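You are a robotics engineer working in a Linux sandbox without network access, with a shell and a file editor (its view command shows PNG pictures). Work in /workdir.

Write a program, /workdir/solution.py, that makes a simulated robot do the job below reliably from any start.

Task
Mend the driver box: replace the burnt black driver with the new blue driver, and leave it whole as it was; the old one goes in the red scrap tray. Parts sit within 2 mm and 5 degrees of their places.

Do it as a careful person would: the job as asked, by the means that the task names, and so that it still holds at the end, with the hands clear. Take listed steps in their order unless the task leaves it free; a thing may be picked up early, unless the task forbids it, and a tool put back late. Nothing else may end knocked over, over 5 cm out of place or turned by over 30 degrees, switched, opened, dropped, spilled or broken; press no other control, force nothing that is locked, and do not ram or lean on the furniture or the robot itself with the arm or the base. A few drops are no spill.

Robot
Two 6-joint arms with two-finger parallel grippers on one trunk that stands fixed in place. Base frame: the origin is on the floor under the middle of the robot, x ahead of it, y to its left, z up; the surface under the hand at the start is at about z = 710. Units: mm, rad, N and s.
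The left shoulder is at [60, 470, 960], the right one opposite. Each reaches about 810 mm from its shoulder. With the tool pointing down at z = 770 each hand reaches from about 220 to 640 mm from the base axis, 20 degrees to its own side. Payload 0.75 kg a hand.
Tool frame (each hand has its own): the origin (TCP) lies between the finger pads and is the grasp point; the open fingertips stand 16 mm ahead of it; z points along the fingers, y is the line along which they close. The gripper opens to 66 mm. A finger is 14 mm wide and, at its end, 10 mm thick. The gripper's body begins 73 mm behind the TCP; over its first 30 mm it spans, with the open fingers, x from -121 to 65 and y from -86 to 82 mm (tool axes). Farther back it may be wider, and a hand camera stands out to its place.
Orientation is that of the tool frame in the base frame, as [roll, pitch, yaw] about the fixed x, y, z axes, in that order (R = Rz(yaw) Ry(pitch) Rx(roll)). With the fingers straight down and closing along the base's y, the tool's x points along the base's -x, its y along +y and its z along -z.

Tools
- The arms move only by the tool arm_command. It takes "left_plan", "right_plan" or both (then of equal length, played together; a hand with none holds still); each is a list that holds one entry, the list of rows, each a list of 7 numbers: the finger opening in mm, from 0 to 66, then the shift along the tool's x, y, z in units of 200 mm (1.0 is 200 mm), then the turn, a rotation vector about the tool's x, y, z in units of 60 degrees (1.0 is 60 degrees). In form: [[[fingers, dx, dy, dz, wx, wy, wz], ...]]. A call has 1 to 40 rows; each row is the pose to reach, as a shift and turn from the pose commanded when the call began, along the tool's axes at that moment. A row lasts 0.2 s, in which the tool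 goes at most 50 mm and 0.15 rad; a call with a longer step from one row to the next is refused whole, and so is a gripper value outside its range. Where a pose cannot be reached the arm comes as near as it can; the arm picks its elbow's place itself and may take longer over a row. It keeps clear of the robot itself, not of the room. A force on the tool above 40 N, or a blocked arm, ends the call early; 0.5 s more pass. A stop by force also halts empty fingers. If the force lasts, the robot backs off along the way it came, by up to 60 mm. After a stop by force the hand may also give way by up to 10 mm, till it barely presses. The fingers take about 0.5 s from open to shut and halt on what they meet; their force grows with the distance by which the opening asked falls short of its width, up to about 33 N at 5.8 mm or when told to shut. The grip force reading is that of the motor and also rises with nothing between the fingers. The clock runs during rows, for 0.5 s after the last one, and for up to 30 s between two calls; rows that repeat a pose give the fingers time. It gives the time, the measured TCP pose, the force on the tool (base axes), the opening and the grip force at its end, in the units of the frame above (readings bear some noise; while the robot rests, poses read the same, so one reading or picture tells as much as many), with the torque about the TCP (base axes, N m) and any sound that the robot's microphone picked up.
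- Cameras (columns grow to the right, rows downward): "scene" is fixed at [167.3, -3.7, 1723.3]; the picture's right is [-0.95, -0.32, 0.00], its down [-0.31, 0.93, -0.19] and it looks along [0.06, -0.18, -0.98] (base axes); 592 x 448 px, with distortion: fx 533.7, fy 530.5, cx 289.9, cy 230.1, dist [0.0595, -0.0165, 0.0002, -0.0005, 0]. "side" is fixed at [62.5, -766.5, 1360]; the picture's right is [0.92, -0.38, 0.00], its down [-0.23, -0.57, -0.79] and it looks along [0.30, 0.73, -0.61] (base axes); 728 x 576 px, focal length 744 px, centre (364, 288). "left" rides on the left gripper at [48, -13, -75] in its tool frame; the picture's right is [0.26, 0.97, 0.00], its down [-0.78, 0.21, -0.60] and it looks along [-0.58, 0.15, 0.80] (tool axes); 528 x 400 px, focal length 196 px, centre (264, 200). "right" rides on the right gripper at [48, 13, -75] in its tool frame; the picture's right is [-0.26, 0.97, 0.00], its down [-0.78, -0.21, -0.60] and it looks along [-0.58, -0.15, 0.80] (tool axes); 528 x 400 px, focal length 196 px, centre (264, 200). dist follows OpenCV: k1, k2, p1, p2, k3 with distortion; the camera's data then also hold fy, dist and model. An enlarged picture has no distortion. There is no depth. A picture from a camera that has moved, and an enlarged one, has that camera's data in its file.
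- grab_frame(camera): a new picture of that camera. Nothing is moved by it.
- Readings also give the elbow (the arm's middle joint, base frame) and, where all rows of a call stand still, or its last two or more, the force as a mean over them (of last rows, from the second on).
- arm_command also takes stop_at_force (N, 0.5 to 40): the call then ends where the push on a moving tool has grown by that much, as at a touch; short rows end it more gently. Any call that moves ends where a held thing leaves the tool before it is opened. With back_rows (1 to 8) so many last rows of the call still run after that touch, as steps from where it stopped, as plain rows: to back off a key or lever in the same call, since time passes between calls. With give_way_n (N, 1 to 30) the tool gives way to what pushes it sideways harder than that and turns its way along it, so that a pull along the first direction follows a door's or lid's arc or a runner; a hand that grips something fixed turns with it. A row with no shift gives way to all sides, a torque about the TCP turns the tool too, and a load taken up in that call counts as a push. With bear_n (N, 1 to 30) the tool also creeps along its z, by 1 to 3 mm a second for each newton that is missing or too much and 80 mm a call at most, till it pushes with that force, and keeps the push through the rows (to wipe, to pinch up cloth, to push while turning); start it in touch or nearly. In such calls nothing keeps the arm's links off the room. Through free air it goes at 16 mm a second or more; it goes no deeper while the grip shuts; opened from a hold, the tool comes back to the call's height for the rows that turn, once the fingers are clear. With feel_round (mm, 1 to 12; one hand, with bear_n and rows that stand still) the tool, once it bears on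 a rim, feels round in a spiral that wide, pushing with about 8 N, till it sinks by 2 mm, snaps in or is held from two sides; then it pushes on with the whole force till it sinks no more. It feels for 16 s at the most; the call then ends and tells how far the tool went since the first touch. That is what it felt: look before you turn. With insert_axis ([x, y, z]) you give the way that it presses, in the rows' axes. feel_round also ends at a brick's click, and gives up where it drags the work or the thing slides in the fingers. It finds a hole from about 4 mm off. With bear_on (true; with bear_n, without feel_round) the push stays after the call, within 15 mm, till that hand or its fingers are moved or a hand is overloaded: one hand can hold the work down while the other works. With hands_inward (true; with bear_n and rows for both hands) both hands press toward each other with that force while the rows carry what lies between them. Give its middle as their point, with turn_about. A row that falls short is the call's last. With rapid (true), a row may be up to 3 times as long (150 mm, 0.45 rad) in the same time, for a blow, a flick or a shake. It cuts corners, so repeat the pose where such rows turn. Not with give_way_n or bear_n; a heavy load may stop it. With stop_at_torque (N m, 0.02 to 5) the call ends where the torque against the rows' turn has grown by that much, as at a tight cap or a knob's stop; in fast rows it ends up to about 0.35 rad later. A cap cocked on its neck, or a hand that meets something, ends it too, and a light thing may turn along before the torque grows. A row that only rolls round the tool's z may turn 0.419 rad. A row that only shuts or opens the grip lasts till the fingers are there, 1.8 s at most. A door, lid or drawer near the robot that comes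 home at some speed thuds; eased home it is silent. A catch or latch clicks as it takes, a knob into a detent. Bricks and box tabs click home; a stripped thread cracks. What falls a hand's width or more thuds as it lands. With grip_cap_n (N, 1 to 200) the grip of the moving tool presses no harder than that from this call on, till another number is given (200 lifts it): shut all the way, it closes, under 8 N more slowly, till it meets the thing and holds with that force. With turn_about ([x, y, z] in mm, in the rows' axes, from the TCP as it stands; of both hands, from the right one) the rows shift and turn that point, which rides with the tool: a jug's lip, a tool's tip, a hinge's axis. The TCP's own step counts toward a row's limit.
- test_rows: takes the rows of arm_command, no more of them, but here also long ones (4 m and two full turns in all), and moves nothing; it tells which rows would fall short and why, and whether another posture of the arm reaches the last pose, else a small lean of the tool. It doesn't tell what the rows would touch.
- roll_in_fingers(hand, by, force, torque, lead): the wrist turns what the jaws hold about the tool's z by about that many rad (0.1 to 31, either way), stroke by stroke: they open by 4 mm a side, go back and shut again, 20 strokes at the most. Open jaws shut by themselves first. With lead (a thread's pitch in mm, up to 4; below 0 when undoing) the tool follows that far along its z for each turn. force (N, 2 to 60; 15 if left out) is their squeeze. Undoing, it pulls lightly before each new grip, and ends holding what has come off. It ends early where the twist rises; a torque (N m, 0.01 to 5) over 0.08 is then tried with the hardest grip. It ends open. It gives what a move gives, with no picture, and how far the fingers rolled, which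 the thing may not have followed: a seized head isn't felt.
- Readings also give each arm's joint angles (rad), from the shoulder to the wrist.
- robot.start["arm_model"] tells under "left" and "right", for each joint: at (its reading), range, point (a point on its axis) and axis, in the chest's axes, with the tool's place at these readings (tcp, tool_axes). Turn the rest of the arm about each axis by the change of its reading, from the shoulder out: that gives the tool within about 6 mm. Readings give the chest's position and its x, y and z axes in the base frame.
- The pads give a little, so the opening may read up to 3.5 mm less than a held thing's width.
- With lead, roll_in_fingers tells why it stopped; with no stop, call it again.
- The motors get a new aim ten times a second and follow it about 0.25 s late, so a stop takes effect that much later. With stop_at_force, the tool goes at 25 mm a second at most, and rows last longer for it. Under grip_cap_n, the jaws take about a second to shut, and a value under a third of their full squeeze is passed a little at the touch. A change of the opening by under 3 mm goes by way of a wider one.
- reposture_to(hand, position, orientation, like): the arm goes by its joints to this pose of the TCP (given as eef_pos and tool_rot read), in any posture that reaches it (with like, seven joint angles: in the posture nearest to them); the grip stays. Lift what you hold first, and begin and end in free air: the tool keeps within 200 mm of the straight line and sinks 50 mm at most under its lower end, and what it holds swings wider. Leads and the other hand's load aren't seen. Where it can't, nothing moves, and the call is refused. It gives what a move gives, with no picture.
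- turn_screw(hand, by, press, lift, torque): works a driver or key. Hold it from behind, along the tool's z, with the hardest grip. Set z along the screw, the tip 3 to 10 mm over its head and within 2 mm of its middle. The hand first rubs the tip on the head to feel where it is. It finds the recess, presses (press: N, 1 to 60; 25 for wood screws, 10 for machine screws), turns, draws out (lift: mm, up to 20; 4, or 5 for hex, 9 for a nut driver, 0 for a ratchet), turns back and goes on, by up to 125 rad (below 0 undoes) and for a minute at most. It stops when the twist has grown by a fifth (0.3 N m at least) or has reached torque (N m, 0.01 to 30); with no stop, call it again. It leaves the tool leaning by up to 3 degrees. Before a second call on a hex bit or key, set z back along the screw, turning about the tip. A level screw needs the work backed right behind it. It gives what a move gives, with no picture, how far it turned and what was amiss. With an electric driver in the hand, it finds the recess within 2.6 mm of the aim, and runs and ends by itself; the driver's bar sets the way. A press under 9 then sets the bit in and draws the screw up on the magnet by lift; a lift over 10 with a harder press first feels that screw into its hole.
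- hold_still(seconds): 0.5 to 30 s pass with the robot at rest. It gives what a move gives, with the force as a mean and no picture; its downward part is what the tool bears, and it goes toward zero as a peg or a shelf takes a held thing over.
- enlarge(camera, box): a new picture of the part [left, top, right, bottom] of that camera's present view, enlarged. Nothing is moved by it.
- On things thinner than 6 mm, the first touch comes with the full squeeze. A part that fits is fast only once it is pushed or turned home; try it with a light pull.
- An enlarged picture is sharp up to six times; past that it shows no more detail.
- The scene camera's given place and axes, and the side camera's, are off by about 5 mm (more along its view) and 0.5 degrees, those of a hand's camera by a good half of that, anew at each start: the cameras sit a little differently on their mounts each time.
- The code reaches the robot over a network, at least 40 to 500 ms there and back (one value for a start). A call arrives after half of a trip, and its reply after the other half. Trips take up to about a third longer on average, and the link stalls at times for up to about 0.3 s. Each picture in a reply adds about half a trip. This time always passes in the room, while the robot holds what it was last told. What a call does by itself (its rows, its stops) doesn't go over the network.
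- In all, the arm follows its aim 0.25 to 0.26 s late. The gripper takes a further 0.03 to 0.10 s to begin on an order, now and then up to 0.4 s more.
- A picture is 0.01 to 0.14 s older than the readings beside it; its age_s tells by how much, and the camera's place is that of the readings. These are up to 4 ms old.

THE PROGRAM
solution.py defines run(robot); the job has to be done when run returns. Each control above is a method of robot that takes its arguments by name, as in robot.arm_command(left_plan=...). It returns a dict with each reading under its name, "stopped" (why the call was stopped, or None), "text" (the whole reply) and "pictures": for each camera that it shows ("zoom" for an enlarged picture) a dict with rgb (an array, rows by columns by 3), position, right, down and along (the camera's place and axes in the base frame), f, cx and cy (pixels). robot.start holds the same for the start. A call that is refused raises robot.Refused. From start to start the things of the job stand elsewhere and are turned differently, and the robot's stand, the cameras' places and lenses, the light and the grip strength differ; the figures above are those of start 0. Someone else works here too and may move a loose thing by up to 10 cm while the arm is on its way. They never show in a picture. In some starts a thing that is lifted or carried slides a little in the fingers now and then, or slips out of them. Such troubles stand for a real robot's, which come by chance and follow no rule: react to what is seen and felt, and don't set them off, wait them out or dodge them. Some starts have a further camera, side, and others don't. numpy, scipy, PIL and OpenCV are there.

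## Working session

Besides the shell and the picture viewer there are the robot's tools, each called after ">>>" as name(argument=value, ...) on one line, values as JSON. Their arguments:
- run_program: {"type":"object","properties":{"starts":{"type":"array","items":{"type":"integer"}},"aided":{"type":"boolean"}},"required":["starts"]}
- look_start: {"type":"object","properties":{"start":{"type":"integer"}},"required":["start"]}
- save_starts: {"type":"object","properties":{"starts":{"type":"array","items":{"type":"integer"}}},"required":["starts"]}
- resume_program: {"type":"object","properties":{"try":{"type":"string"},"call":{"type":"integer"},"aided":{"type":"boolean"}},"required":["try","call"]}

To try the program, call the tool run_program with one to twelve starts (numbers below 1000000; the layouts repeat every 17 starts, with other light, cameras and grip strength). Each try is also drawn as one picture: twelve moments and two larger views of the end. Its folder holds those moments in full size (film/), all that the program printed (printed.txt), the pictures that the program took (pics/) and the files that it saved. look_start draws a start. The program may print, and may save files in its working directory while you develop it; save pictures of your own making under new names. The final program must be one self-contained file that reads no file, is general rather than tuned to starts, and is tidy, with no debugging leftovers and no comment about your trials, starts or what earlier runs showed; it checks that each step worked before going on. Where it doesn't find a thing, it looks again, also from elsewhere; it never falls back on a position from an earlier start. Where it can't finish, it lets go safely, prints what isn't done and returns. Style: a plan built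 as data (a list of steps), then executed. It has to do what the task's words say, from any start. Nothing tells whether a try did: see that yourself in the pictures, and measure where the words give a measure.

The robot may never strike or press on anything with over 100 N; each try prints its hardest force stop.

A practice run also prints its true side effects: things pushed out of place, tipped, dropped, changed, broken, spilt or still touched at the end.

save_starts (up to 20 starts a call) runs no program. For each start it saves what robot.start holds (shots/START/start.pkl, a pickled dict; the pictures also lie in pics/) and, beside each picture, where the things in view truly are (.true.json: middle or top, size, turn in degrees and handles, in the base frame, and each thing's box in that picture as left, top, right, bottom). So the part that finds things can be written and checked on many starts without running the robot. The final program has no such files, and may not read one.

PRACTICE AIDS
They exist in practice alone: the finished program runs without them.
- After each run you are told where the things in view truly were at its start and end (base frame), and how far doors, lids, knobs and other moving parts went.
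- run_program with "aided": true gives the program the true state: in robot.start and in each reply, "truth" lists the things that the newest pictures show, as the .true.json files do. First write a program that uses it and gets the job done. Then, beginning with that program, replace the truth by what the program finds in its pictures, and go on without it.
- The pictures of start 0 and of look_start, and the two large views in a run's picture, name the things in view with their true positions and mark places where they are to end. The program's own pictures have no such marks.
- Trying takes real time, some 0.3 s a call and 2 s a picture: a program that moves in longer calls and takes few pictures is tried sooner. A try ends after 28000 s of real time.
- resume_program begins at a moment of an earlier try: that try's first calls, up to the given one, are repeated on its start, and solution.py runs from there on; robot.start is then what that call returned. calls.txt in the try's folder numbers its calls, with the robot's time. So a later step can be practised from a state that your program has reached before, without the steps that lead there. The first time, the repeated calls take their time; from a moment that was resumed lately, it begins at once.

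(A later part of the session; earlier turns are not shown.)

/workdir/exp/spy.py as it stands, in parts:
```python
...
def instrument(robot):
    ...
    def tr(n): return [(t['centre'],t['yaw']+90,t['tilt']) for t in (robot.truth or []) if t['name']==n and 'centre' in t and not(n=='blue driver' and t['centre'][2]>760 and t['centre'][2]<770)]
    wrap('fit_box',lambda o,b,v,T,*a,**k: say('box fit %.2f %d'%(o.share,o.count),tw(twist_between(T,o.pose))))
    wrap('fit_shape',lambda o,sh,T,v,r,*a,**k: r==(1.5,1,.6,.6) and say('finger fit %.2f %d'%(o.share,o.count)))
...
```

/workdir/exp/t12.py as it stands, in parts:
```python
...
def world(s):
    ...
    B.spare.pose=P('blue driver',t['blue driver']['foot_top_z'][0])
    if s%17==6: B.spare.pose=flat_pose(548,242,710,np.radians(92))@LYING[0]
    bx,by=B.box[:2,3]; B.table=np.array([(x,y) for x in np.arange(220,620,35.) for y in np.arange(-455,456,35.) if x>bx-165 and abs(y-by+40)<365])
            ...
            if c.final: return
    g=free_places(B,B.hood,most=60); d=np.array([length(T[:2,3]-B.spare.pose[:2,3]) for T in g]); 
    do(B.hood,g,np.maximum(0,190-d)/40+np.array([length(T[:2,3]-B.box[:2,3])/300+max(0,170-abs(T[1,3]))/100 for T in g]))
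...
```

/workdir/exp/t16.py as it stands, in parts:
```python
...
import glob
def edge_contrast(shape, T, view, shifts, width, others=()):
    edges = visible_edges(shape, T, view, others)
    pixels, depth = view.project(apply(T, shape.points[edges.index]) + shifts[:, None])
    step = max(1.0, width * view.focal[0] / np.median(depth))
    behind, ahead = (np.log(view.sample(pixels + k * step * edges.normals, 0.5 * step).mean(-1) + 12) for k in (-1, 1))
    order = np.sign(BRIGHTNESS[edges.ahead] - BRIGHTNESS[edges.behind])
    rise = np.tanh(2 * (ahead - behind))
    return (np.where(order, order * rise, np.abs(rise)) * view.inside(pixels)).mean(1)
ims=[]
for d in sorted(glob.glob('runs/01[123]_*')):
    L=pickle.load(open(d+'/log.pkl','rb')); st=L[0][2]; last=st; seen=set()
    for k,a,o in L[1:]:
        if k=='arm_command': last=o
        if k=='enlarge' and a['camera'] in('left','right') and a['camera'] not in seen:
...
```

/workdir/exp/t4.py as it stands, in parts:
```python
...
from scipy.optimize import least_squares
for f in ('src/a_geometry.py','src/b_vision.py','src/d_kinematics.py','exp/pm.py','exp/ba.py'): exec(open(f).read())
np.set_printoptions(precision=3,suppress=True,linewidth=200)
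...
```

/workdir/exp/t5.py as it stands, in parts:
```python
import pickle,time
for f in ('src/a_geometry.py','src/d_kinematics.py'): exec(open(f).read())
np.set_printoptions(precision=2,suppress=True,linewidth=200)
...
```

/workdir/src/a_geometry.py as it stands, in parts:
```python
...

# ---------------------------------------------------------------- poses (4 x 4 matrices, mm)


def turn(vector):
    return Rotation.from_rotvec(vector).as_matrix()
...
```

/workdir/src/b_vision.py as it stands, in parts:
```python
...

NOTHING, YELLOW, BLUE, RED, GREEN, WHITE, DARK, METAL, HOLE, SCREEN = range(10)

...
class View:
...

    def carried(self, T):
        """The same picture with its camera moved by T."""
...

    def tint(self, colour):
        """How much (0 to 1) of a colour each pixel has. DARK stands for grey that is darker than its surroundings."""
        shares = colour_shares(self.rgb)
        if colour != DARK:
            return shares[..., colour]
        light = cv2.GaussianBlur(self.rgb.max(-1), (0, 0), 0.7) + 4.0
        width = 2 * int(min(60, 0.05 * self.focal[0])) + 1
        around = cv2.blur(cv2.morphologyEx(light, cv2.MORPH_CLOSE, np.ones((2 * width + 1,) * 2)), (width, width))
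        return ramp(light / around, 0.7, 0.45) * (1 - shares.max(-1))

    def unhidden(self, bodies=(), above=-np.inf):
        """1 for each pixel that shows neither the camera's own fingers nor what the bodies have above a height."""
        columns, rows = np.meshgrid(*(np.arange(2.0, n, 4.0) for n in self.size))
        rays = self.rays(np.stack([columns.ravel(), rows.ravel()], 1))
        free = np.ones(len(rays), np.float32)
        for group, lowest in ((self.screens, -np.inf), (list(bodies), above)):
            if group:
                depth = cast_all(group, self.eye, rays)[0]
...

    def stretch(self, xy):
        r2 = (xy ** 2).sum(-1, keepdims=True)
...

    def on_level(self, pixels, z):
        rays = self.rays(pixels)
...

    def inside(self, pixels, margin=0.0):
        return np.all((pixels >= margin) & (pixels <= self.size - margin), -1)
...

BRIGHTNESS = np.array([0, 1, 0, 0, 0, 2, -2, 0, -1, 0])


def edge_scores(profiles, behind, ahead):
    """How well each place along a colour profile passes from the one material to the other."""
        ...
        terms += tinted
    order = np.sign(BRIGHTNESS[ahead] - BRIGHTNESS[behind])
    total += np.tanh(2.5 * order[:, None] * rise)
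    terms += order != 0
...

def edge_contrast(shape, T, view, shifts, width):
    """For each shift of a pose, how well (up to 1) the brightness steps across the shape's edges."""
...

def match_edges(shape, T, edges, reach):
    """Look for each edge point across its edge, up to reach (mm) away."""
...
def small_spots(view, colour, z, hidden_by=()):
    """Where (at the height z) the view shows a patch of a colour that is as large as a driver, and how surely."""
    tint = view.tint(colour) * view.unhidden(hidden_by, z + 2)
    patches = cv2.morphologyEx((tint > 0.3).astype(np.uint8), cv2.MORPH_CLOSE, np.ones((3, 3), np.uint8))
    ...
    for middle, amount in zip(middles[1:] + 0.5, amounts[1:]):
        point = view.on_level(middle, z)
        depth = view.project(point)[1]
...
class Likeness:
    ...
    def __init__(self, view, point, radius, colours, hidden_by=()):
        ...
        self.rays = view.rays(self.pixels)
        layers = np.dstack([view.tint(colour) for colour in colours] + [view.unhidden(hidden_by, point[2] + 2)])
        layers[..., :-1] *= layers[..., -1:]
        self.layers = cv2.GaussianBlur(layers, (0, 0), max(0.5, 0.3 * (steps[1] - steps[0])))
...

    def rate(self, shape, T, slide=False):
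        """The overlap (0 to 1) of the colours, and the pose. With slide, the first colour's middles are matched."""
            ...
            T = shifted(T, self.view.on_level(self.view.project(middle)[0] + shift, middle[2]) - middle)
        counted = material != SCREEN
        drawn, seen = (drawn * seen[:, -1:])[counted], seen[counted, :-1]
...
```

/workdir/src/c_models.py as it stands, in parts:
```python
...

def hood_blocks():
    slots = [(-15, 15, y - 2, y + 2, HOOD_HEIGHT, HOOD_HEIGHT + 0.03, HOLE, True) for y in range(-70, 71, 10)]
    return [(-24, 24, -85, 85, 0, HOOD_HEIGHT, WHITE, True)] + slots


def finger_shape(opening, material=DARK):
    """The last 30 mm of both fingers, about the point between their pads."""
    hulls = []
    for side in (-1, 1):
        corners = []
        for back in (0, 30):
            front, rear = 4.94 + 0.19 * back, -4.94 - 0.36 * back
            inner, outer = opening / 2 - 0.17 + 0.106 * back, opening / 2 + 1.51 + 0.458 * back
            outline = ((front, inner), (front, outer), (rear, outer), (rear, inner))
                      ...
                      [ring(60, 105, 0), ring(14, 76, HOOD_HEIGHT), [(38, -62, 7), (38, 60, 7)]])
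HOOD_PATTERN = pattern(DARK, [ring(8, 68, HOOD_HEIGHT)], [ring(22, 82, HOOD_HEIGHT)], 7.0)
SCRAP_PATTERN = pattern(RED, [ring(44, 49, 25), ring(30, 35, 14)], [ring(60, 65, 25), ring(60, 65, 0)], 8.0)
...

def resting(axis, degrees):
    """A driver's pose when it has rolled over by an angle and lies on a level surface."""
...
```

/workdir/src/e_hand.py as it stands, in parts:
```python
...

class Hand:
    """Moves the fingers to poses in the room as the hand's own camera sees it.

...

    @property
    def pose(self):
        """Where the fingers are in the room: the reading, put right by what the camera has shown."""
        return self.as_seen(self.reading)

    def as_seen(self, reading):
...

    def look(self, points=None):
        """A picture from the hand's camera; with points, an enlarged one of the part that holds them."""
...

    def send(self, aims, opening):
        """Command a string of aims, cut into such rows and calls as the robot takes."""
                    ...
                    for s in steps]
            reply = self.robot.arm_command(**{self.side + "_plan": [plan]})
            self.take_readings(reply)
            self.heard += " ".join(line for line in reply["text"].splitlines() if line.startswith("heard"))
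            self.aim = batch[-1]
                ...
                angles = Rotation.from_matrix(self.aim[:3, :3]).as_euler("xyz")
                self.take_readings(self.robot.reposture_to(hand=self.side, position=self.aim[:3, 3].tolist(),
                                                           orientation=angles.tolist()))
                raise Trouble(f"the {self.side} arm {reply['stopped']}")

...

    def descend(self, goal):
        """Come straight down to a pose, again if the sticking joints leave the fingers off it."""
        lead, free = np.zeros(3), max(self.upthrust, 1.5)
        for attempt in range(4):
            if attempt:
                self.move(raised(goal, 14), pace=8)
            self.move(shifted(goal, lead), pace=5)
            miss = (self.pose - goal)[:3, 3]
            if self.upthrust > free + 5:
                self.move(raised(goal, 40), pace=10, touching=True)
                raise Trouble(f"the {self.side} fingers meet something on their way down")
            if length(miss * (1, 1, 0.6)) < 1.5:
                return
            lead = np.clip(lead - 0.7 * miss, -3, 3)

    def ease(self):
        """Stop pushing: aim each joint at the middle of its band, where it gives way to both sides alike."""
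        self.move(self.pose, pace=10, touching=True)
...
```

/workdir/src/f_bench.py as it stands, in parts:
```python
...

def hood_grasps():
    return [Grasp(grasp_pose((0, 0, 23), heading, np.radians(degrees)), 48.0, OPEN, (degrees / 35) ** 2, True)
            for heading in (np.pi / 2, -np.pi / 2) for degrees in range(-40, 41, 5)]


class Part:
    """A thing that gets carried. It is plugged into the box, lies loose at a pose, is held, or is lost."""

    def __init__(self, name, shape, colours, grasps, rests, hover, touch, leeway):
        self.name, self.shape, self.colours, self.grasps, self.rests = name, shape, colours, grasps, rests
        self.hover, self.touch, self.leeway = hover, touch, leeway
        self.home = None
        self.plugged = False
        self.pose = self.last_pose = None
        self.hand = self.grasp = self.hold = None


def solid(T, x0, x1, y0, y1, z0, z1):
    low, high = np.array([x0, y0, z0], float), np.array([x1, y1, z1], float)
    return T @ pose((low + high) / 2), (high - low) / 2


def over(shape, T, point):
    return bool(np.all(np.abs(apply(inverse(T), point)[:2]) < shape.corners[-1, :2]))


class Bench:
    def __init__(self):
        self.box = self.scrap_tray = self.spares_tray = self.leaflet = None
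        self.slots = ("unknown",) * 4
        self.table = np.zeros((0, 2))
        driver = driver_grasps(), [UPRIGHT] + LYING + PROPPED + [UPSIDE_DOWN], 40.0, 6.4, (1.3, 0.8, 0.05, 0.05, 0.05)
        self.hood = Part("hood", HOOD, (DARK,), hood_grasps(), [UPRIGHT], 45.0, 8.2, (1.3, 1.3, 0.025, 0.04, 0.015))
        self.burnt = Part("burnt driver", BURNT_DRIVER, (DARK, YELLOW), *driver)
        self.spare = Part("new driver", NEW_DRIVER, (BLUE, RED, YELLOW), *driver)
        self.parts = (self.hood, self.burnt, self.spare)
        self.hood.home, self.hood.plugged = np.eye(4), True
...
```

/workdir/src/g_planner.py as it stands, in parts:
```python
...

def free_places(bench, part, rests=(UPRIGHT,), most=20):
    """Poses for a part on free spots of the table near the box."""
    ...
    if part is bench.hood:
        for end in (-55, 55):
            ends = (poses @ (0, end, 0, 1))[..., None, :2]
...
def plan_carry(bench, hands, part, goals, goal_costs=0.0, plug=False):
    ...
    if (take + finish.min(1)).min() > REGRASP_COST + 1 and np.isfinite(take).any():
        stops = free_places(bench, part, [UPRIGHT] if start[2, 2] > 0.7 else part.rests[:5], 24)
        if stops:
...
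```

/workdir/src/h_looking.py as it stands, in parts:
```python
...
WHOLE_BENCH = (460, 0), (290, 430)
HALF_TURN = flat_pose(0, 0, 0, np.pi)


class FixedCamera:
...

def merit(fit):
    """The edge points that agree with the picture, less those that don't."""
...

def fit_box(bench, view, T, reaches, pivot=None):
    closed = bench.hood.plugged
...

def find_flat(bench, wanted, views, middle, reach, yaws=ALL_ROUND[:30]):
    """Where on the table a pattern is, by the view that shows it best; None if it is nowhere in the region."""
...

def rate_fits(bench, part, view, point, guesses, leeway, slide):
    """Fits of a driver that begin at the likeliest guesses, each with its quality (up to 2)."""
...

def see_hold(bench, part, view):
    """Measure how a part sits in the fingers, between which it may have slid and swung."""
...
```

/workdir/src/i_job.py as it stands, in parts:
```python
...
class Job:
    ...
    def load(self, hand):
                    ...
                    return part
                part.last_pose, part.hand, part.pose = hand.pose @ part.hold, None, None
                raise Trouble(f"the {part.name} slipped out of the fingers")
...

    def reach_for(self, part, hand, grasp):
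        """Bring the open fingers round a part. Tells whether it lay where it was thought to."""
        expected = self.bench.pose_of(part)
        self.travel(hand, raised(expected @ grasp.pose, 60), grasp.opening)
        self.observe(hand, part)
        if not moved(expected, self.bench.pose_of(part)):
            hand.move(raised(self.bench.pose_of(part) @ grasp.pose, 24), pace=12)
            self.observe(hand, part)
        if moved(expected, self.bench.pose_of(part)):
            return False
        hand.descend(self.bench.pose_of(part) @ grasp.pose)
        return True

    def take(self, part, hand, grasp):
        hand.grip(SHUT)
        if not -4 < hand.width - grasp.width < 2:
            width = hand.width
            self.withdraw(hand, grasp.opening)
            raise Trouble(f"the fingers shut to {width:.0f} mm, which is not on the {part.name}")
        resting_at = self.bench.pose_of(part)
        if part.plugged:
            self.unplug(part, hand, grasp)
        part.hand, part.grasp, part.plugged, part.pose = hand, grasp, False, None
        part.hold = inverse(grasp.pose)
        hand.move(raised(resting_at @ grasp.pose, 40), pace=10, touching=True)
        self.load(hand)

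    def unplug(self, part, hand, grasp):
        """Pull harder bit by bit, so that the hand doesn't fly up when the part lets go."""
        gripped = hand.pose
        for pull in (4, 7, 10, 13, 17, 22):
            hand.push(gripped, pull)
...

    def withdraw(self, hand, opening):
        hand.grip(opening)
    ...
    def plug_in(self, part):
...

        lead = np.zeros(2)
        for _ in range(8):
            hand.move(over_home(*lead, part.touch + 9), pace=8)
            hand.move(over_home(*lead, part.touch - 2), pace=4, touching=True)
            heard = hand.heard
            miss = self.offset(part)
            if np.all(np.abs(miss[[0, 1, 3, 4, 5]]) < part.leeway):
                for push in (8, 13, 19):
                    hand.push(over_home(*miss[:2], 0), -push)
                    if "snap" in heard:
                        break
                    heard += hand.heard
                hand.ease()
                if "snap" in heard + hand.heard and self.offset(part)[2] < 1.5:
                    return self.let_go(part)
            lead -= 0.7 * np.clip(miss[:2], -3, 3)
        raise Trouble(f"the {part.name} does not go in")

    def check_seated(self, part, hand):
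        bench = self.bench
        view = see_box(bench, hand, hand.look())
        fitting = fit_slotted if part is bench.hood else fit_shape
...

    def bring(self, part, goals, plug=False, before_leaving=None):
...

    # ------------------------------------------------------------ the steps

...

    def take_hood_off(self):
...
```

```bash
cd /workdir && cp -r src /tmp/src_015 && python - <<'E'
exec(open('exp/ed.py').read())
p='src/b_vision.py'
rep(p,"NOTHING, YELLOW, BLUE, RED, GREEN, WHITE, DARK, METAL, HOLE, SCREEN = range(10)","NOTHING, YELLOW, BLUE, RED, GREEN, WHITE, SHADE, DARK, METAL, HOLE, SCREEN, BUSY = range(12)")
sub(p,"    def tint(self, colour):","    def unhidden",'''    def tint(self, colour):
        """How much (0 to 1) of a colour each pixel has.

        DARK stands for grey that is darker than its surroundings, BUSY for whatever is not plain.
        """
        light = cv2.GaussianBlur(self.rgb.max(-1), (0, 0), 0.7) + 4.0
        if colour == BUSY:
            spread = cv2.morphologyEx(np.log(light + 8), cv2.MORPH_GRADIENT, np.ones((5, 5)))
            return ramp(spread, 0.07, 0.3)
        shares = colour_shares(self.rgb)
        if colour != DARK:
            return shares[..., colour]
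        width = 2 * int(min(60, 0.05 * self.focal[0])) + 1
        around = cv2.blur(cv2.morphologyEx(light, cv2.MORPH_CLOSE, np.ones((2 * width + 1,) * 2)), (width, width))
        return ramp(light / around, 0.7, 0.45) * (1 - shares.max(-1))

''')
sub(p,"BRIGHTNESS = np.array","def edge_scores",'''BRIGHTNESS = np.array([0, 1, 0, 0, 0, 2, 0, -2, 0, -1, 0])


def brightness_order(behind, ahead):
    """1 where the material ahead is the brighter one, -1 where it is the darker, 0 where it may be either."""
    either = np.isin(behind, (NOTHING, WHITE)) & np.isin(ahead, (NOTHING, WHITE))
    return np.sign(BRIGHTNESS[ahead] - BRIGHTNESS[behind]) * ~either


''')
rep(p,"    order = np.sign(BRIGHTNESS[ahead] - BRIGHTNESS[behind])\n    total +=","    order = brightness_order(behind, ahead)\n    total +=")
sub(p,"def edge_contrast","def match_edges",'''def edge_contrast(shape, T, view, shifts, width, others=()):
    """For each shift of a pose, the sum of the steps in brightness (up to 1 each) across the shape's edges."""
    edges = visible_edges(shape, T, view, others)
    if not len(edges.index):
        return np.zeros(len(shifts))
    pixels, depth = view.project(apply(T, shape.points[edges.index]) + shifts[:, None])
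    step = max(1.0, width * view.focal[0] / np.median(depth))
    behind, ahead = (view.sample(pixels + k * step * edges.normals, step / 2).mean(-1) + 12 for k in (-1, 1))
    order, rise = brightness_order(edges.behind, edges.ahead), np.tanh(2 * np.log(ahead / behind))
    return (np.where(order, order * rise, np.abs(rise)) * view.inside(pixels)).sum(1)


''')
rep(p,"    def carried(self, T):",'''    @property
    def frame(self):
        return pose(self.eye, self.axes.T)

    def carried(self, T):''')

p='src/c_models.py'
sub(p,"def hood_blocks","def finger_shape",'''def hood_blocks():
    """The hood stands on its open side, with its slotted top up."""
    x, y, z = 21.6, 82.6, HOOD_HEIGHT - 2.4
    blocks = [(-24, 24, -85, 85, z, HOOD_HEIGHT, WHITE, True), (-x, x, -y, y, z - 0.03, z, SHADE, False)]
    for side in (-1, 1):
        blocks += [(*sorted((side * x, side * 24)), -85, 85, 0, z, WHITE, True),
                   (-x, x, *sorted((side * y, side * 85)), 0, z, WHITE, True),
                   (side * x - 0.03, side * x + 0.03, -y, y, 0.03, z, SHADE, False),
                   (-x, x, side * y - 0.03, side * y + 0.03, 0.03, z, SHADE, False)]
    return blocks + [(-15, 15, y - 2, y + 2, z - 0.06, HOOD_HEIGHT + 0.03, HOLE, True) for y in range(-70, 71, 10)]


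''')
rep(p,"HOOD_PATTERN = pattern(DARK, [ring(8, 68, HOOD_HEIGHT)], [ring(22, 82, HOOD_HEIGHT)], 7.0)","HOOD_PATTERN = pattern(BUSY, [ring(21, 83, HOOD_HEIGHT), ring(21, 83, 14)], [ring(48, 108, 14)], 9.0)")
sub(p,"def resting(axis, degrees):",None,'''def resting(blocks, axis, degrees):
    """A part's pose when it has rolled over by an angle and lies on a level surface."""
    R = turn(np.radians(degrees) * np.eye(3)[axis])
    corners = np.array([corner for b in blocks for corner in product(b[0:2], b[2:4], b[4:6])])
    middle = R @ (corners.min(0) + corners.max(0)) / 2
    return pose((*-middle[:2], -(corners @ R[2]).min()), R)


DRIVER_STOPS = [resting(driver_blocks(), *roll) for roll in ((0, 0), (0, 99.7), (0, -99.7), (1, 105), (1, -112.3))]
DRIVER_RESTS = DRIVER_STOPS + [resting(driver_blocks(), *roll) for roll in [*product((0, 1), (-74, 74)), (0, 180)]]
HOOD_STOPS = [resting(hood_blocks(), 0, degrees) for degrees in (0, 90, -90)]
HOOD_ROLLS = [resting(hood_blocks(), 1, degrees) for degrees in range(0, 360, 30)]
HOOD_RESTS = HOOD_STOPS + HOOD_ROLLS[3::3]


''')

p='src/e_hand.py'
sub(p,"    def look(self, points=None):","    def send(",'''    def picture(self, points=None):
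        """A view in the tool's frame; with points, an enlarged one of the part that holds them. The arm creeps on
        a little after a move, so the camera's place also renews the reading."""
        if points is None:
            view = View(self.robot.grab_frame(camera=self.side)["pictures"][self.side])
        else:
            view = View(enlarged(self.robot, self.side, self.camera.carried(self.pose @ inverse(self.fingers)), points))
        self.reading = view.frame @ inverse(self.camera.frame)
        return view.carried(inverse(self.reading))

    def look(self, points=None):
        view = self.picture(points).carried(self.pose @ inverse(self.fingers))
        view.screens = [(finger_screen(self.width), self.pose)]
        return view

    def find_fingers(self):
        """The camera sits a little differently each time; pictures of the open fingers before several
        backgrounds tell how. Each call adds one."""
        shape, usual = finger_shape(OPEN), self.USUAL_FINGERS
        outline = apply(self.pose @ inverse(self.fingers) @ usual, list(product((-18, 14), (-48, 48), (-12, 26))))
        self.finger_views.append(self.picture(outline))
        shifts = np.array(list(product(np.arange(-10.0, 11.0), repeat=3)))
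        contrast = sum(edge_contrast(shape, usual, view, shifts, 1.0) for view in self.finger_views)
        rough = shifted(usual, shifts[contrast.argmax()])
        fit = fit_shape(shape, rough, self.finger_views, (1.5, 1, 0.6, 0.6), [3] * 3 + [0.003] * 3)
        if fit.share > 0.6:
            self.fingers = fit.pose

''')
sub(p,"    def descend(self, goal):","    def ease(",'''    def descend(self, goal):
        """Come down to a pose, again if the sticking joints leave the fingers off it. A light touch at the
        very end does no harm."""
        lead, free = np.zeros(3), max(self.upthrust, 1.5)
        for attempt in range(4):
            if attempt:
                self.move(backed(goal, 14), pace=8)
            self.move(shifted(goal, lead), pace=5)
            miss, touching = (self.pose - goal)[:3, 3], self.upthrust > free + 5
            if touching and (miss[2] > 4 or length(miss[:2]) > 3):
                self.move(backed(goal, 40), pace=10, touching=True)
                raise Trouble(f"the {self.side} fingers meet something on their way down")
            if length(miss * (1, 1, 0.6 * (not touching))) < 1.5:
                return
            lead = np.clip(lead - 0.7 * miss * (1, 1, not touching), -3, 3)

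''')
rep(p,'''class Hand:
''','''def backed(T, distance):
    """The fingers' pose moved as nearly upward as it can be without moving along their closing line."""
    up = (0, 0, 1) - T[2, 1] * T[:3, 1]
    return shifted(T, distance * up / length(up))


class Hand:
''')
E
cat > exp/t17.py <<'E'
exec(open('exp/ld.py').read())
np.set_printoptions(precision=2,suppress=True,linewidth=200)
class R:
    def __init__(s,L): s.start=L[0][2]
for d in sorted(glob.glob('runs/015_*')):
    L=pickle.load(open(d+'/log.pkl','rb'))
    for side in('left','right'):
        r=R(L); h=Hand(r,side); n=0
        for k,a,o in L[1:]:
            if k=='arm_command': h.take_readings(o)
            if k=='enlarge' and a['camera']==side and n<3:
                n+=1; r.enlarge=lambda **kw:o; old=h.reading; h.find_fingers()
                v=h.finger_views; f=fit_shape(finger_shape(OPEN),h.fingers,v,(.6,),[3]*3+[.003]*3)
                print(d,side,n,h.fingers[:3,3],'%.2f %d'%(f.share,f.count),twist_between(old,h.reading)*(1,1,1,57,57,57))
E
sed -i 's/driver = driver_grasps(), \[UPRIGHT\].*$/driver = driver_grasps(), DRIVER_RESTS, 40.0, 6.4, (1.3, 0.8, 0.05, 0.05, 0.05)/' src/f_bench.py; sed -i 's/rests=(UPRIGHT,)/rests=(np.eye(4),)/' src/g_planner.py; python exp/t17.py
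```

```text
runs/015_start17 left 1 [ 3.23 -1.15 -2.47] 0.98 101 [-0.    0.11 -0.   -0.   -0.    0.01]
runs/015_start17 left 2 [ 3.24 -1.15 -2.5 ] 0.93 192 [ 0.43 -0.25  0.05 -0.05  0.04 -0.04]
runs/015_start17 left 3 [ 3.25 -1.15 -2.52] 0.93 286 [-0.01 -0.12 -0.19  0.02  0.04 -0.02]
runs/015_start17 right 1 [3.16 0.77 0.78] 0.99 97 [-0.03  0.04  0.01 -0.01 -0.02 -0.03]
runs/015_start17 right 2 [3.16 0.76 0.77] 0.98 193 [-0.59  0.36  0.28  0.03  0.01 -0.06]
runs/015_start17 right 3 [3.16 0.74 0.75] 0.99 291 [ 0.4   0.42  0.04 -0.01 -0.06 -0.09]
runs/015_start19 left 1 [ 2.38 -3.03 -1.21] 0.92 90 [-0.    0.01  0.   -0.   -0.    0.01]
runs/015_start19 left 2 [ 2.38 -3.02 -1.24] 0.94 185 [ 0.97 -0.13 -0.19 -0.1   0.03  0.  ]
runs/015_start19 left 3 [ 2.37 -3.01 -1.24] 0.96 282 [ 0.21  0.24 -0.12  0.    0.02 -0.02]
runs/015_start19 right 1 [ 5.55  1.4  -3.57] 0.97 102 [ 0.04  0.   -0.04  0.03  0.04 -0.05]
runs/015_start19 right 2 [ 5.55  1.39 -3.55] 0.97 204 [-0.69  0.23 -0.04  0.03 -0.01  0.02]
runs/015_start19 right 3 [ 5.55  1.39 -3.56] 0.98 309 [-0.09  0.32  0.06 -0.03 -0.04 -0.01]
runs/015_start23 left 1 [6.88 0.94 1.74] 0.99 96 [-0.01  0.11 -0.   -0.    0.    0.01]
runs/015_start23 left 2 [6.9  0.94 1.69] 0.98 192 [ 1.08 -0.48  0.33  0.01 -0.1   0.01]
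runs/015_start23 left 3 [6.89 0.93 1.69] 0.97 286 [0.39 0.1  0.23 0.02 0.01 0.01]
runs/015_start23 right 1 [5.45 2.58 0.99] 0.95 93 [-0.01 -0.05  0.07 -0.06 -0.07  0.04]
runs/015_start23 right 2 [5.44 2.59 1.03] 0.95 187 [-0.22  0.14 -0.04 -0.    0.01 -0.03]
runs/015_start23 right 3 [5.44 2.6  1.03] 0.92 271 [ 0.25  0.29 -0.07 -0.03 -0.    0.07]
runs/015_start24 left 1 [ 3.18 -6.02 -3.34] 0.98 99 [ 0. -0.  0. -0.  0. -0.]
runs/015_start24 left 2 [ 3.19 -6.   -3.39] 0.99 202 [ 0.99  0.64 -0.39 -0.08 -0.11  0.07]
runs/015_start24 left 3 [ 3.18 -6.01 -3.4 ] 0.94 288 [ 0.65  0.35 -0.41 -0.07 -0.13  0.07]
runs/015_start24 right 1 [ 5.52  0.61 -1.55] 0.83 86 [-0.04  0.   -0.03  0.03  0.02  0.01]
runs/015_start24 right 2 [ 5.51  0.6  -1.53] 0.90 186 [-0.87  0.11  0.09 -0.18  0.09  0.03]
runs/015_start24 right 3 [ 5.5   0.6  -1.53] 0.91 282 [ 0.16  0.26 -0.12  0.01  0.06 -0.01]
```

```bash
cd /workdir && python - <<'E'
exec(open('exp/ed.py').read())
p='src/a_geometry.py'
rep(p,"# ---------------------------------------------------------------- poses (4 x 4 matrices, mm)\n","# ---------------------------------------------------------------- poses (4 x 4 matrices, mm)\n\nUP = np.array([0.0, 0.0, 1.0])\n")
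p='src/b_vision.py'
sub(p,"    def unhidden(","    def stretch",'''    def unhidden(self, bodies=(), above=-np.inf, colours=()):
        """1 for each pixel that shows neither the camera's own fingers nor what the bodies have above a height or
        in one of the colours."""
        columns, rows = np.meshgrid(*(np.arange(2.0, n, 4.0) for n in self.size))
        rays = self.rays(np.stack([columns.ravel(), rows.ravel()], 1))
        free = np.ones(len(rays), np.float32)
        for group, lowest in ((self.screens, -np.inf), (list(bodies), above)):
            if group:
                depth, material, _ = cast_all(group, self.eye, rays)
                high = self.eye[2] + np.minimum(depth, 1e5) * rays[:, 2] > lowest
                free[np.isfinite(depth) & (high | np.isin(material, colours))] = 0
        return cv2.resize(free.reshape(rows.shape), self.rgb.shape[1::-1], interpolation=cv2.INTER_LINEAR).round()

''')
sub(p,"    def on_level(self","    def inside",'''    def on_plane(self, pixel, point, normal):
        ray = self.rays(pixel)
        return self.eye + ray * ((point - self.eye) @ normal) / (ray @ normal)

''')
rep(p,"view.unhidden(hidden_by, z + 2)","view.unhidden(hidden_by, z + 2, [colour])")
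rep(p,"point = view.on_level(middle, z)","point = view.on_plane(middle, z * UP, UP)")
rep(p,"        layers = np.dstack([view.tint(colour) for colour in colours] + [view.unhidden(hidden_by, point[2] + 2)])\n","        free = view.unhidden(hidden_by, point[2] + 2, colours)\n        layers = np.dstack([view.tint(colour) for colour in colours] + [free])\n")
sub(p,"    def rate(self","        counted =",'''    def rate(self, shape, T, slide=None):
        """The overlap (0 to 1) of the colours, and the pose. Given the normal of a plane as slide, the shape is
        first shifted in that plane till the middles of the first colour match."""
        material = shape.cast(T, self.view.eye, self.rays)[1]
        drawn = material[:, None] == np.array(self.colours)
        seen = self.sample(self.pixels)
        if slide is not None and drawn[:, 0].any() and seen[:, 0].sum() > 1:
            shift = np.average(self.pixels, 0, seen[:, 0]) - self.pixels[drawn[:, 0]].mean(0)
            seen = self.sample(self.pixels + shift)
            middle = apply(T, shape.middle)
            T = shifted(T, self.view.on_plane(self.view.project(middle)[0] + shift, middle, slide) - middle)
''')
p='src/e_hand.py'
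rep(p,"up = (0, 0, 1) - T[2, 1]","up = UP - T[2, 1]")

p='src/f_bench.py'
sub(p,"def hood_grasps","def solid(",'''def hood_grasps():
    """Across the hood, from any of its four long sides. Those in the middle of its top are firm enough to plug."""
    grasps = []
    for side, heading, along, degrees in product(range(4), (np.pi / 2, -np.pi / 2), (0, -60, 60), range(-60, 61, 5)):
        width, height = (35.0, 48.0) if side % 2 else (48.0, 35.0)
        for depth, play in (7.0 if side % 2 else 12.0, 18.0), (7.0, 8.0):
            T = inverse(HOOD_ROLLS[3 * side]) @ grasp_pose((0, along, height - depth), heading, np.radians(degrees))
            firm = not side and not along and abs(degrees) <= 40 and depth > 10
            clear = room_left([T], hand_points(width + play), [(pose(HOOD.middle), HOOD.corners[-1] - HOOD.middle)])
            if (firm or degrees % 15 == 0) and clear[0] >= 0:
                grasps.append(Grasp(T, width, width + play, (degrees / 35) ** 2 + abs(along) / 40 + 15 / play, firm))
    return grasps


class Part:
    """A thing that gets carried. It is plugged into the box, lies loose at a pose, is held, or is lost.

    rests: the ways in which it can lie, stops: those in which it may be left to change the grip. hover and touch:
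    the heights over its home at which it clears all and at which it meets its seat, leeway: how far off it may be then.
    """

    def __init__(self, name, shape, colours, grasps, rests, stops, hover, touch, leeway):
        self.name, self.shape, self.colours, self.grasps = name, shape, colours, grasps
        self.rests, self.stops, self.hover, self.touch, self.leeway = rests, stops, hover, touch, leeway
        self.home = None
        self.plugged = False
        self.pose = self.last_pose = None
        self.hand = self.grasp = self.hold = None

    def distrust(self, grasp):
        """Make a grasp that has failed, and those like it, less likely to be chosen again."""
        self.grasps = [other._replace(cost=other.cost + 1.5 * (length(turn_vector(inverse(grasp.pose) @ other.pose)) < 0.3))
                       for other in self.grasps]


''')
sub(p,"        driver = driver_grasps()","        self.burnt =",'''        driver = driver_grasps(), DRIVER_RESTS, DRIVER_STOPS, 40.0, 6.4, (1.3, 0.8, 0.05, 0.05, 0.05)
        hood = hood_grasps(), HOOD_RESTS, HOOD_STOPS, 45.0, 8.2, (1.3, 1.3, 0.025, 0.04, 0.015)
        self.hood = Part("hood", HOOD, (BUSY,), *hood)
''')
p='src/g_planner.py'
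rep(p,"def free_places(bench, part, rests=(np.eye(4),), most=20):","def free_places(bench, part, rests, most):")
rep(p,"[UPRIGHT] if start[2, 2] > 0.7 else part.rests[:5], 24)","part.stops[:1] if start[2, 2] > 0.7 else part.stops, 24)")
rep(p,"""        for end in (-55, 55):""","""        for end in -55, 55:""")

p='src/h_looking.py'
sub(p,"def fit_box(","def find_flat",'''def fit_box(bench, view, T, reaches, leeway, pivot=None):
    closed = bench.hood.plugged
    others = bench.bodies(bench.hood if closed else None)[1:]
    fitting, shape = (fit_slotted, CLOSED_BOX) if closed else (fit_shape, box_shape(bench.slots))
    return fitting(shape, T, [view], reaches, leeway, others, pivot=pivot)


def find_box(bench, view, middle, reach, pivot=None):
    """Search a region for the box; None if it isn't there. A box that is known is taken to have turned little.

    A hand's view comes with the pivot about which that hand may lean otherwise than it reads.
    """
    yaws = ALL_ROUND if bench.box is None else yaw_of(bench.box) + ALL_ROUND[np.abs(ALL_ROUND) < 1.2]
    rough = find_pattern(BOX_PATTERN, view, BOARD_Z, middle, reach, yaws, bench.held(), 3, 6.0)
    leeway, last = (LEVEL, ()) if pivot is None else (LOOSE, (1,))
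    best = max((fit_box(bench, view, T, (16, 12, 8, 5, 3, 2) + last, leeway, pivot) for _, T in rough), key=merit)
    return best if best.share > 0.55 and best.count > 30 else None


def see_box(bench, hand, view, reaches=(8, 5, 3, 2, 1, 0.6)):
    """Find the box from a hand, and set right whichever of the two is off. Gives the view as corrected.

    A hand that holds the hood sees too little of the box to search for it.
    """
    fingers, blinkered = hand.pose, bench.hood.hand is hand
    fit = fit_box(bench, view, bench.box, reaches, CLOSE if blinkered else LOOSE, fingers[:3, 3])
    if blinkered:
        fit = fit if fit.share > 0.55 and fit.count > 15 else None
    elif fit.share < 0.7 or fit.count < 60:
        view = hand.look()
        fit = find_box(bench, view, bench.box[:2, 3], (140, 140), fingers[:3, 3])
    if fit is None:
        raise Trouble("the box is not where it was")
    change = bench.box @ inverse(fit.pose)
    off = twist_between(fingers, change @ fingers)
    if length(off[:2]) < 25 and abs(off[5]) < 0.14:
        hand.correct(change)
    else:
        bench.box = level_by(hand, fit.pose, on_level(fit.pose, BOARD_Z))
    return view.carried(hand.pose @ inverse(fingers))


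''')
rep(p,"HALF_TURN = flat_pose(0, 0, 0, np.pi)\n","""HALF_TURN = flat_pose(0, 0, 0, np.pi)
LOOSE, CLOSE, LEVEL = (12, 12, 12, 0.06, 0.06, 0.06), (5, 5, 2, 0.012, 0.012, 0.03), (12, 12, 2, 0.01, 0.01, 0.08)
""")
sub(p,"def rate_fits(","def see_hold",'''def rate_fits(bench, part, view, point, guesses, leeway, slides):
    """Fits of a driver that begin at the likeliest guesses, each with its quality (up to 2)."""
    others = bench.bodies(part)
    likeness = Likeness(view, point, 22, part.colours, others)
    rated = likeliest((likeness.rate(part.shape, T, slide) for T in guesses for slide in slides), 4 + len(guesses) // 100)
    fits = [fit_shape(part.shape, T, [view], (3, 2, 1.2, 0.8, 0.5), leeway, others) for T in rated]
    return [(likeness.rate(part.shape, fit.pose)[0] + fit.share, fit) for fit in fits]


def fit_driver(bench, part, view, point, guesses, leeway, slides=(None,)):
    quality, best = max(rate_fits(bench, part, view, point, guesses, leeway, slides), key=lambda entry: entry[0])
    return best.pose if quality > 1.1 and best.count > 15 else None


def driver_at(bench, part, view, point):
    """The pose of a driver that lies flat or leans on something at a point of a close view; None if there is none."""
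    z = bench.support(point)
    flat = [flat_pose(*point[:2], z, yaw) @ rest for yaw in np.radians(range(0, 360, 15)) for rest in part.rests]
    found = fit_driver(bench, part, view, point, flat, (6, 6, 2, 0.015, 0.015, 0.2), [UP])
    if found is None:
        raised_point = view.on_plane(view.project(point)[0], (z + 17) * UP, UP)
        leaning = [pose(raised_point, R) @ pose(-part.shape.middle) for R in Rotation.random(900, 0).as_matrix()]
        found = fit_driver(bench, part, view, point, leaning, (6, 6, 5, 0.2, 0.2, 0.2), [UP])
    return found


def find_driver(bench, part, camera, near, reach):
    """Look closely where a driver was last seen, then at each likely spot within reach of there."""

    def nearest_spots(view, point, within, count):
        return likeliest(((sure - length(spot - point) / reach, spot) for sure, spot in driver_spots(bench, part, view)
                          if length((spot - point)[:2]) < within), count)

    if part.pose is not None:
        view = camera.look(around(near, 42))
        slides = None, UP, near - view.eye
        found = fit_driver(bench, part, view, near, [part.pose], (6, 6, 5, 0.04, 0.04, 0.12), slides)
        if found is not None:
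            return found
    for point in nearest_spots(camera.look(), near, reach, 5):
        view = camera.look(around(point, 42))
        for spot in nearest_spots(view, point, 30, 2):
            found = driver_at(bench, part, view, spot)
            if found is not None:
                return found


def hood_at(bench, view, rough):
    """Fits of the hood, whichever way it has rolled, to what a view shows about a level pose."""
    others, shifts = bench.bodies(bench.hood), np.array(list(product(range(-30, 31, 3), range(-30, 31, 3), [0])))

    def best_shift(T):
        contrast = edge_contrast(HOOD, T, view, shifts, 2.0, others)
        return contrast.max(), shifted(T, shifts[contrast.argmax()])

    rated = [max((best_shift(rough @ flat_pose(0, 0, 0, yaw) @ roll) for yaw in np.linspace(-0.18, 0.18, 7)),
                 key=lambda entry: entry[0]) for roll in HOOD_ROLLS]
    return [fit_slotted(HOOD, T, [view], (8, 5, 3, 2, 1), (12, 12, 12, 0.15, 0.15, 0.1), others)
            for T in likeliest(rated, 5)]


def find_hood(bench, camera, near, reach):
    """The pose of the loose hood; of its two likenesses the one nearer to the last."""
    view, hood = camera.look(), bench.hood
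    others, last = bench.bodies(hood), hood.last_pose
    fits = [fit_slotted(HOOD, hood.pose, [view], (12, 8, 5, 3, 2, 1), LOOSE, others)] if hood.pose is not None else []
    if not fits or fits[0].share < 0.7 or fits[0].count < 100:
        outlines = find_pattern(HOOD_PATTERN, view, TABLE_Z, near[:2], (reach, reach), ALL_ROUND[:30], others, 3)
        roughs = [T for score, T in outlines if score > 0.2]
        roughs.append(flat_pose(*near[:2], bench.support(near), np.arctan2(-last[0, 1], last[1, 1])))
        if length((near - bench.box[:3, 3])[:2]) < 120:
            roughs.append(bench.box)
        for rough in roughs:
            close = view if isinstance(camera, Hand) else camera.look(around(rough[:3, 3], 125))
            fits += hood_at(bench, close, rough)
    best = max(fits, key=merit)
    if best.share < 0.55 or best.count < 40:
        return None
    return best.pose if np.diag(best.pose.T @ last)[:2] @ (0.3, 1) > 0 else best.pose @ HALF_TURN


def find_loose(bench, part, camera, reach):
    """Look for a loose part within reach of where it last was, and note its pose. Tells whether it is there."""
    near = apply(part.last_pose, part.shape.middle)
    seen = (find_hood if part is bench.hood else find_driver)(bench, part, camera, near, reach)
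    if seen is None:
        return False
    rest = max(part.rests, key=lambda rest: rest[2, :3] @ seen[2, :3])
    resting_pose = on_level(seen @ inverse(rest), bench.support(apply(seen, part.shape.middle))) @ rest
    if resting_pose[2, :3] @ seen[2, :3] > np.cos(0.07) and abs(resting_pose[2, 3] - seen[2, 3]) < 10:
        seen = level_by(camera, seen, resting_pose) if isinstance(camera, Hand) else resting_pose
    part.pose = part.last_pose = seen
    return True


''')
rep(p,'''def merit(fit):''','''def likeliest(rated, count):
    """The best few of some pairs (rating, thing), without their ratings."""
    return [thing for _, thing in sorted(rated, key=lambda entry: -entry[0])[:count]]


def merit(fit):''')
E
python - <<'E'
exec(open('/workdir/exp/ed.py').read())
p='/workdir/src/i_job.py'
sub(p,"    def reach_for(","    def unplug(",'''    def reach_for(self, part, hand, grasp):
        """Bring the open fingers round a part. Tells whether it lay where it was thought to."""
        expected = self.bench.pose_of(part)
        top = apply(expected, part.shape.corners)[:, 2].max()
        for distance in max(60.0, top + 40 - (expected @ grasp.pose)[2, 3]), 24.0:
            goal = backed(self.bench.pose_of(part) @ grasp.pose, distance)
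            if distance > 24:
                self.travel(hand, goal, grasp.opening)
            else:
                hand.move(goal, pace=12)
            self.observe(hand, part)
            if moved(expected, self.bench.pose_of(part)):
                return False
        hand.descend(self.bench.pose_of(part) @ grasp.pose)
        return True

    def take(self, part, hand, grasp):
        hand.grip(SHUT)
        if not -4 < hand.width - grasp.width < 2:
            width = hand.width
            self.withdraw(hand, grasp.opening)
            raise Trouble(f"the fingers shut to {width:.0f} mm, which is not on the {part.name}")
        resting_at = self.bench.pose_of(part)
        part.hand, part.grasp, part.hold = hand, grasp, inverse(grasp.pose)
        if over(CLOSED_BOX, self.bench.box, resting_at[:3, 3]):
            self.unplug(part)
        part.plugged, part.pose = False, None
        hand.move(raised(resting_at @ grasp.pose, 40), pace=10, touching=True)
        self.load(hand)

''')
sub(p,"    def unplug(","    def withdraw(",'''    def unplug(self, part):
        """Pull harder bit by bit, so that the hand doesn't fly up when the part lets go."""
        hand, gripped = part.hand, part.hand.pose
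        for pull in 4, 7, 10, 13, 17, 22:
            hand.push(gripped, pull)
            self.load(hand)
            if "pop" in hand.heard or hand.pose[2, 3] > gripped[2, 3] + 6:
                return
        part.hand = None
        self.withdraw(hand, part.grasp.opening)
        raise Trouble(f"the {part.name} does not come off")

''')
rep(p,"part.last_pose, part.hand, part.pose = hand.pose @ part.hold, None, None","part.last_pose, part.hand, part.pose, part.plugged = hand.pose @ part.hold, None, None, False")
sub(p,"        lead = np.zeros(2)","    def check_seated",'''        lead = np.zeros(2)
        for attempt in range(8):
            hand.move(over_home(*lead, part.touch + 9), pace=8)
            if not attempt:
                self.offset(part)
            hand.move(over_home(*lead, part.touch - 2), pace=4, touching=True)
            heard = hand.heard
            miss = self.offset(part)
            if np.all(np.abs(miss[[0, 1, 3, 4, 5]]) < part.leeway):
                for push in 8, 13, 19:
                    hand.push(over_home(*miss[:2], 0), -push)
                    heard += hand.heard
                    if "snap" in heard:
                        break
                hand.ease()
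                if "snap" in heard + hand.heard and self.offset(part)[2] < 1.5:
                    return self.let_go(part)
            lead -= 0.7 * np.clip(miss[:2], -3, 3)
        raise Trouble(f"the {part.name} does not go in")

''')
sub(p,"    def bring(","    # ------------------------------------------------------------ the steps",'''    def pick_up(self, part, hand, grasp):
        try:
            if self.reach_for(part, hand, grasp):
                self.take(part, hand, grasp)
        except Trouble:
            part.distrust(grasp)
            raise
        self.check_hold(part)

    def check_hold(self, part):
        """The burnt driver is as dark as the fingers, and need not land precisely."""
        if part.hand and part is not self.bench.burnt:
            see_hold(self.bench, part, part.hand.look(apply(self.bench.pose_of(part), part.shape.corners * 1.5)))

    def bring(self, part, goals, arrived, plug=False, before_leaving=None):
        """Carry a part to one of the places that goals() gives with their costs, changing the grip if need be,
        till arrived() says that it is there."""
        bench = self.bench
        for _ in range(16):
            if bench.pose_of(part) is None:
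                self.search(part)
            if not part.hand and arrived():
                return
            hand, grasp, place, final = plan_carry(bench, self.hands, part, *goals(), plug)
            if not part.hand:
                self.pick_up(part, hand, grasp)
                continue
            self.travel(hand, raised(place @ inverse(part.hold), part.hover))
            if final and plug:
                self.offset(part)
                if not moved(place, bench.box @ part.home):
                    self.plug_in(part)
                    self.check_seated(part, hand)
            elif not final or not before_leaving or before_leaving(hand):
                self.check_hold(part)
                self.set_down(part, place)
                self.observe(hand, part)
        raise Trouble(f"the {part.name} does not get to its place")

    def plug(self, part):
        self.bring(part, lambda: ([self.bench.box @ part.home], 0.0), lambda: part.plugged, plug=True)

''')
sub(p,"    def take_hood_off(","    def find_burnt_driver",'''    def take_hood_off(self):
        bench, hood = self.bench, self.bench.hood

        def goals():
            places = free_places(bench, hood, hood.stops[:1], 60)
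            if not places:
                raise Trouble("the table has no room for the hood")
            xy = np.array(places)[:, :2, 3]
            to_spare, to_box = (np.linalg.norm(xy - T[:2, 3], axis=1) for T in (bench.spare.last_pose, bench.box))
            return places, np.maximum(0, 190 - to_spare) / 40 + to_box / 300 + np.maximum(0, 170 - abs(xy[:, 1])) / 100

        def stands_aside():
            T = bench.pose_of(hood)
            return T[2, 2] > 0.98 and room_left([T], part_points(hood, room=6.0), bench.solids(hood)[1:])[0] >= 0

        self.bring(hood, goals, stands_aside)

''')
sub(p,"    def scrap_burnt_driver(","PLAN = [",'''    def scrap_burnt_driver(self):
        bench, burnt = self.bench, self.bench.burnt

        def tray():
            if bench.scrap_tray is None:
                raise Trouble("the scrap tray is nowhere to be seen")
            return bench.scrap_tray

        def goals():
            spots = list(product(((0, 0), (-12, 0), (12, 0), (0, -15), (0, 15)), range(0, 360, 30), burnt.stops))
            return ([tray() @ flat_pose(*xy, TRAY_FLOOR, np.radians(yaw)) @ rest for xy, yaw, rest in spots],
                    [length(xy) / 20 + 2 * (1 - rest[2, 2]) for xy, _, rest in spots])

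        def lies_in_tray():
            middle = apply(inverse(tray()) @ bench.pose_of(burnt), BURNT_DRIVER.middle)
            return bool(np.all(middle < (42, 47, 30)) and np.all(middle[:2] > (-42, -47)))

        def tray_is_below(hand):
            expected, bench.scrap_tray = tray(), None
            bench.scrap_tray = find_flat(bench, SCRAP_PATTERN, [hand.look()], expected[:2, 3], (140, 140))
            return length((tray() - expected)[:3, 3]) < 12

        self.bring(burnt, goals, lies_in_tray, before_leaving=tray_is_below)

    def fit_new_driver(self):
        self.plug(self.bench.spare)

    def put_hood_back(self):
        self.plug(self.bench.hood)

    def clear_hands(self):
        for hand in self.hands:
            self.park(hand)

    # ------------------------------------------------------------ when something has gone wrong

    def free_hands(self):
        """Note what the hands have lost, and lift them away from the things."""
        for hand in self.hands:
            attempt(self.load, hand)
            if hand.pose[2, 3] < BOARD_Z + 70:
                opening = hand.opening if self.load(hand) else min(OPEN, max(hand.opening, hand.width + 8))
                hand.grip(opening)
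                hand.move(raised(hand.pose, 35), pace=10, touching=True)

    def find_lost_parts(self):
        for part in self.bench.parts:
            if part.last_pose is not None and self.bench.pose_of(part) is None:
                self.search(part)

    def recover(self):
        for remedy in self.free_hands, self.find_lost_parts, self.survey:
            attempt(remedy)

    def lay_down(self, part):
        place = plan_carry(self.bench, self.hands, part, free_places(self.bench, part, part.rests, 24)).place
        self.travel(part.hand, raised(place @ inverse(part.hold), part.hover))
        self.set_down(part, place)

    def give_up(self):
        attempt(self.free_hands)
        for part in self.bench.parts:
            for _ in range(2):
                if part.hand:
                    attempt(self.lay_down, part)
        attempt(self.clear_hands)


def attempt(action, *arguments):
    """Do something, and tell whether it worked."""
    try:
        action(*arguments)
    except Trouble as trouble:
        print(f"trouble: {trouble}")
        return False
    return True


''')
sub(p,"ATTEMPTS = 3",None,'''ATTEMPTS = 7


def run(robot):
    job = Job(robot)
    for number, (words, step) in enumerate(PLAN):
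        for failures in range(ATTEMPTS):
            if failures:
                job.recover()
            if attempt(step, job):
                print(f"done: {words}")
                break
        else:
            job.give_up()
            print("not done: " + "; ".join(words for words, _ in PLAN[number:]))
            return
''')
rep(p,"        for attempt in range(8):\n            hand.move(over_home(*lead, part.touch + 9), pace=8)\n            if not attempt:","        for failures in range(8):\n            hand.move(over_home(*lead, part.touch + 9), pace=8)\n            if not failures:")
p='/workdir/src/e_hand.py'
rep(p,"""        for attempt in range(4):
            if attempt:""","""        for misses in range(4):
            if misses:""")
rep(p,"""            reply = self.robot.arm_command(**{self.side + "_plan": [plan]})
            self.take_readings(reply)
""","""            reply = self.command(self.robot.arm_command, **{self.side + "_plan": [plan]})
""")
rep(p,"""                self.take_readings(self.robot.reposture_to(hand=self.side, position=self.aim[:3, 3].tolist(),
                                                           orientation=angles.tolist()))
""","""                self.command(self.robot.reposture_to, hand=self.side, position=self.aim[:3, 3].tolist(),
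                             orientation=angles.tolist())
""")
rep(p,"""    def send(self, aims""","""    def command(self, control, **arguments):
        try:
            reply = control(**arguments)
        except self.robot.Refused as refusal:
            raise Trouble(f"the {self.side} arm refuses: {refusal}") from None
        self.take_readings(reply)
        return reply

    def send(self, aims""")
E
cd /workdir; sed -i 's/g=free_places(B,B.hood,most=60)/g=free_places(B,B.hood,B.hood.stops[:1],60)/; s/LYING\[0\]/DRIVER_STOPS[1]/' exp/t12.py; sed -i "s/wrap('fit_box',lambda o,b,v,T,\*a,\*\*k/wrap('fit_box',lambda o,b,v,T,*a,**k/" exp/spy.py; ./mk.sh; cat exp/dev.py | head -5; time python exp/t12.py 2>&1 | head -40
```

```text
1892 solution.py
import pickle
np.set_printoptions(precision=2,suppress=True,linewidth=200)
LOG=[]
class Spy:
    def __init__(s,r): s.r=r; s.start=r.start; s.Refused=r.Refused; s.last=r.start; s.truth=r.start.get('truth'); LOG.append(('start',None,dict(r.start)))
start 0 True
    hood r head   90 tilt   0 firm 1 -> [ 395. -245.] yaw  -30 up 1.0 final 1
    burnt r head    0 tilt  10 firm 1 -> [ 267. -245.] yaw   30 up 1.0 final 1
    new d l head    0 tilt -15 firm 1 -> [305. -79.] yaw    0 up 1.0 final 1
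    hood r head   90 tilt   0 firm 1 -> [305. -60.] yaw    0 up 1.0 final 1
    2.4s
start 1 False
    hood r head  -90 tilt  10 firm 1 -> [ 535. -280.] yaw    0 up 1.0 final 1
    burnt r head -180 tilt   5 firm 1 -> [ 393. -275.] yaw -150 up 1.0 final 1
    new d r head    0 tilt  20 firm 1 -> [325. -70.] yaw  120 up 1.0 final 0
    new d r head -180 tilt   5 firm 1 -> [455. -79.] yaw    0 up 1.0 final 1
    hood r head  -90 tilt  10 firm 1 -> [455. -60.] yaw    0 up 1.0 final 1
    3.2s
start 2 True
    hood l head   90 tilt   5 firm 1 -> [430. 175.] yaw -150 up 1.0 final 1
    burnt r head -180 tilt   5 firm 1 -> [ 293. -195.] yaw -150 up 1.0 final 1
    new d r head    0 tilt   0 firm 1 -> [355. -29.] yaw    0 up 1.0 final 1
    hood l head   90 tilt   5 firm 1 -> [355. -10.] yaw    0 up 1.0 final 1
    2.0s
start 3 True
    hood r head   90 tilt -10 firm 1 -> [ 360. -175.] yaw  180 up 1.0 final 1
    burnt r head -180 tilt   5 firm 1 -> [ 267. -145.] yaw  180 up 1.0 final 1
    new d l head -180 tilt -10 firm 1 -> [305.  21.] yaw    0 up 1.0 final 1
    hood r head   90 tilt -10 firm 1 -> [305.  40.] yaw    0 up 1.0 final 1
    2.1s
start 4 True
    hood r head   90 tilt   0 firm 1 -> [ 395. -175.] yaw  -30 up 1.0 final 1
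    burnt r head    0 tilt   5 firm 1 -> [ 267. -195.] yaw   30 up 1.0 final 1
    new d l head -180 tilt   0 firm 1 -> [305. -29.] yaw    0 up 1.0 final 1
    hood r head   90 tilt   0 firm 1 -> [305. -10.] yaw    0 up 1.0 final 1
    1.6s
start 5 True
    hood r head  -90 tilt   0 firm 1 -> [ 500. -210.] yaw    0 up 1.0 final 1
    burnt r head -180 tilt   5 firm 1 -> [ 343. -245.] yaw -150 up 1.0 final 1
    new d l head    0 tilt   0 firm 1 -> [290.   0.] yaw    0 up 1.0 final 0
    new d r head    0 tilt   0 firm 1 -> [405. -79.] yaw    0 up 1.0 final 1
    hood r head  -90 tilt   0 firm 1 -> [405. -60.] yaw    0 up 1.0 final 1
    3.4s
start 6 False
    hood l head   90 tilt  15 firm 1 -> [325. 175.] yaw  180 up 1.0 final 1
real	0m51.824s
user	0m50.404s
sys	0m1.296s
```

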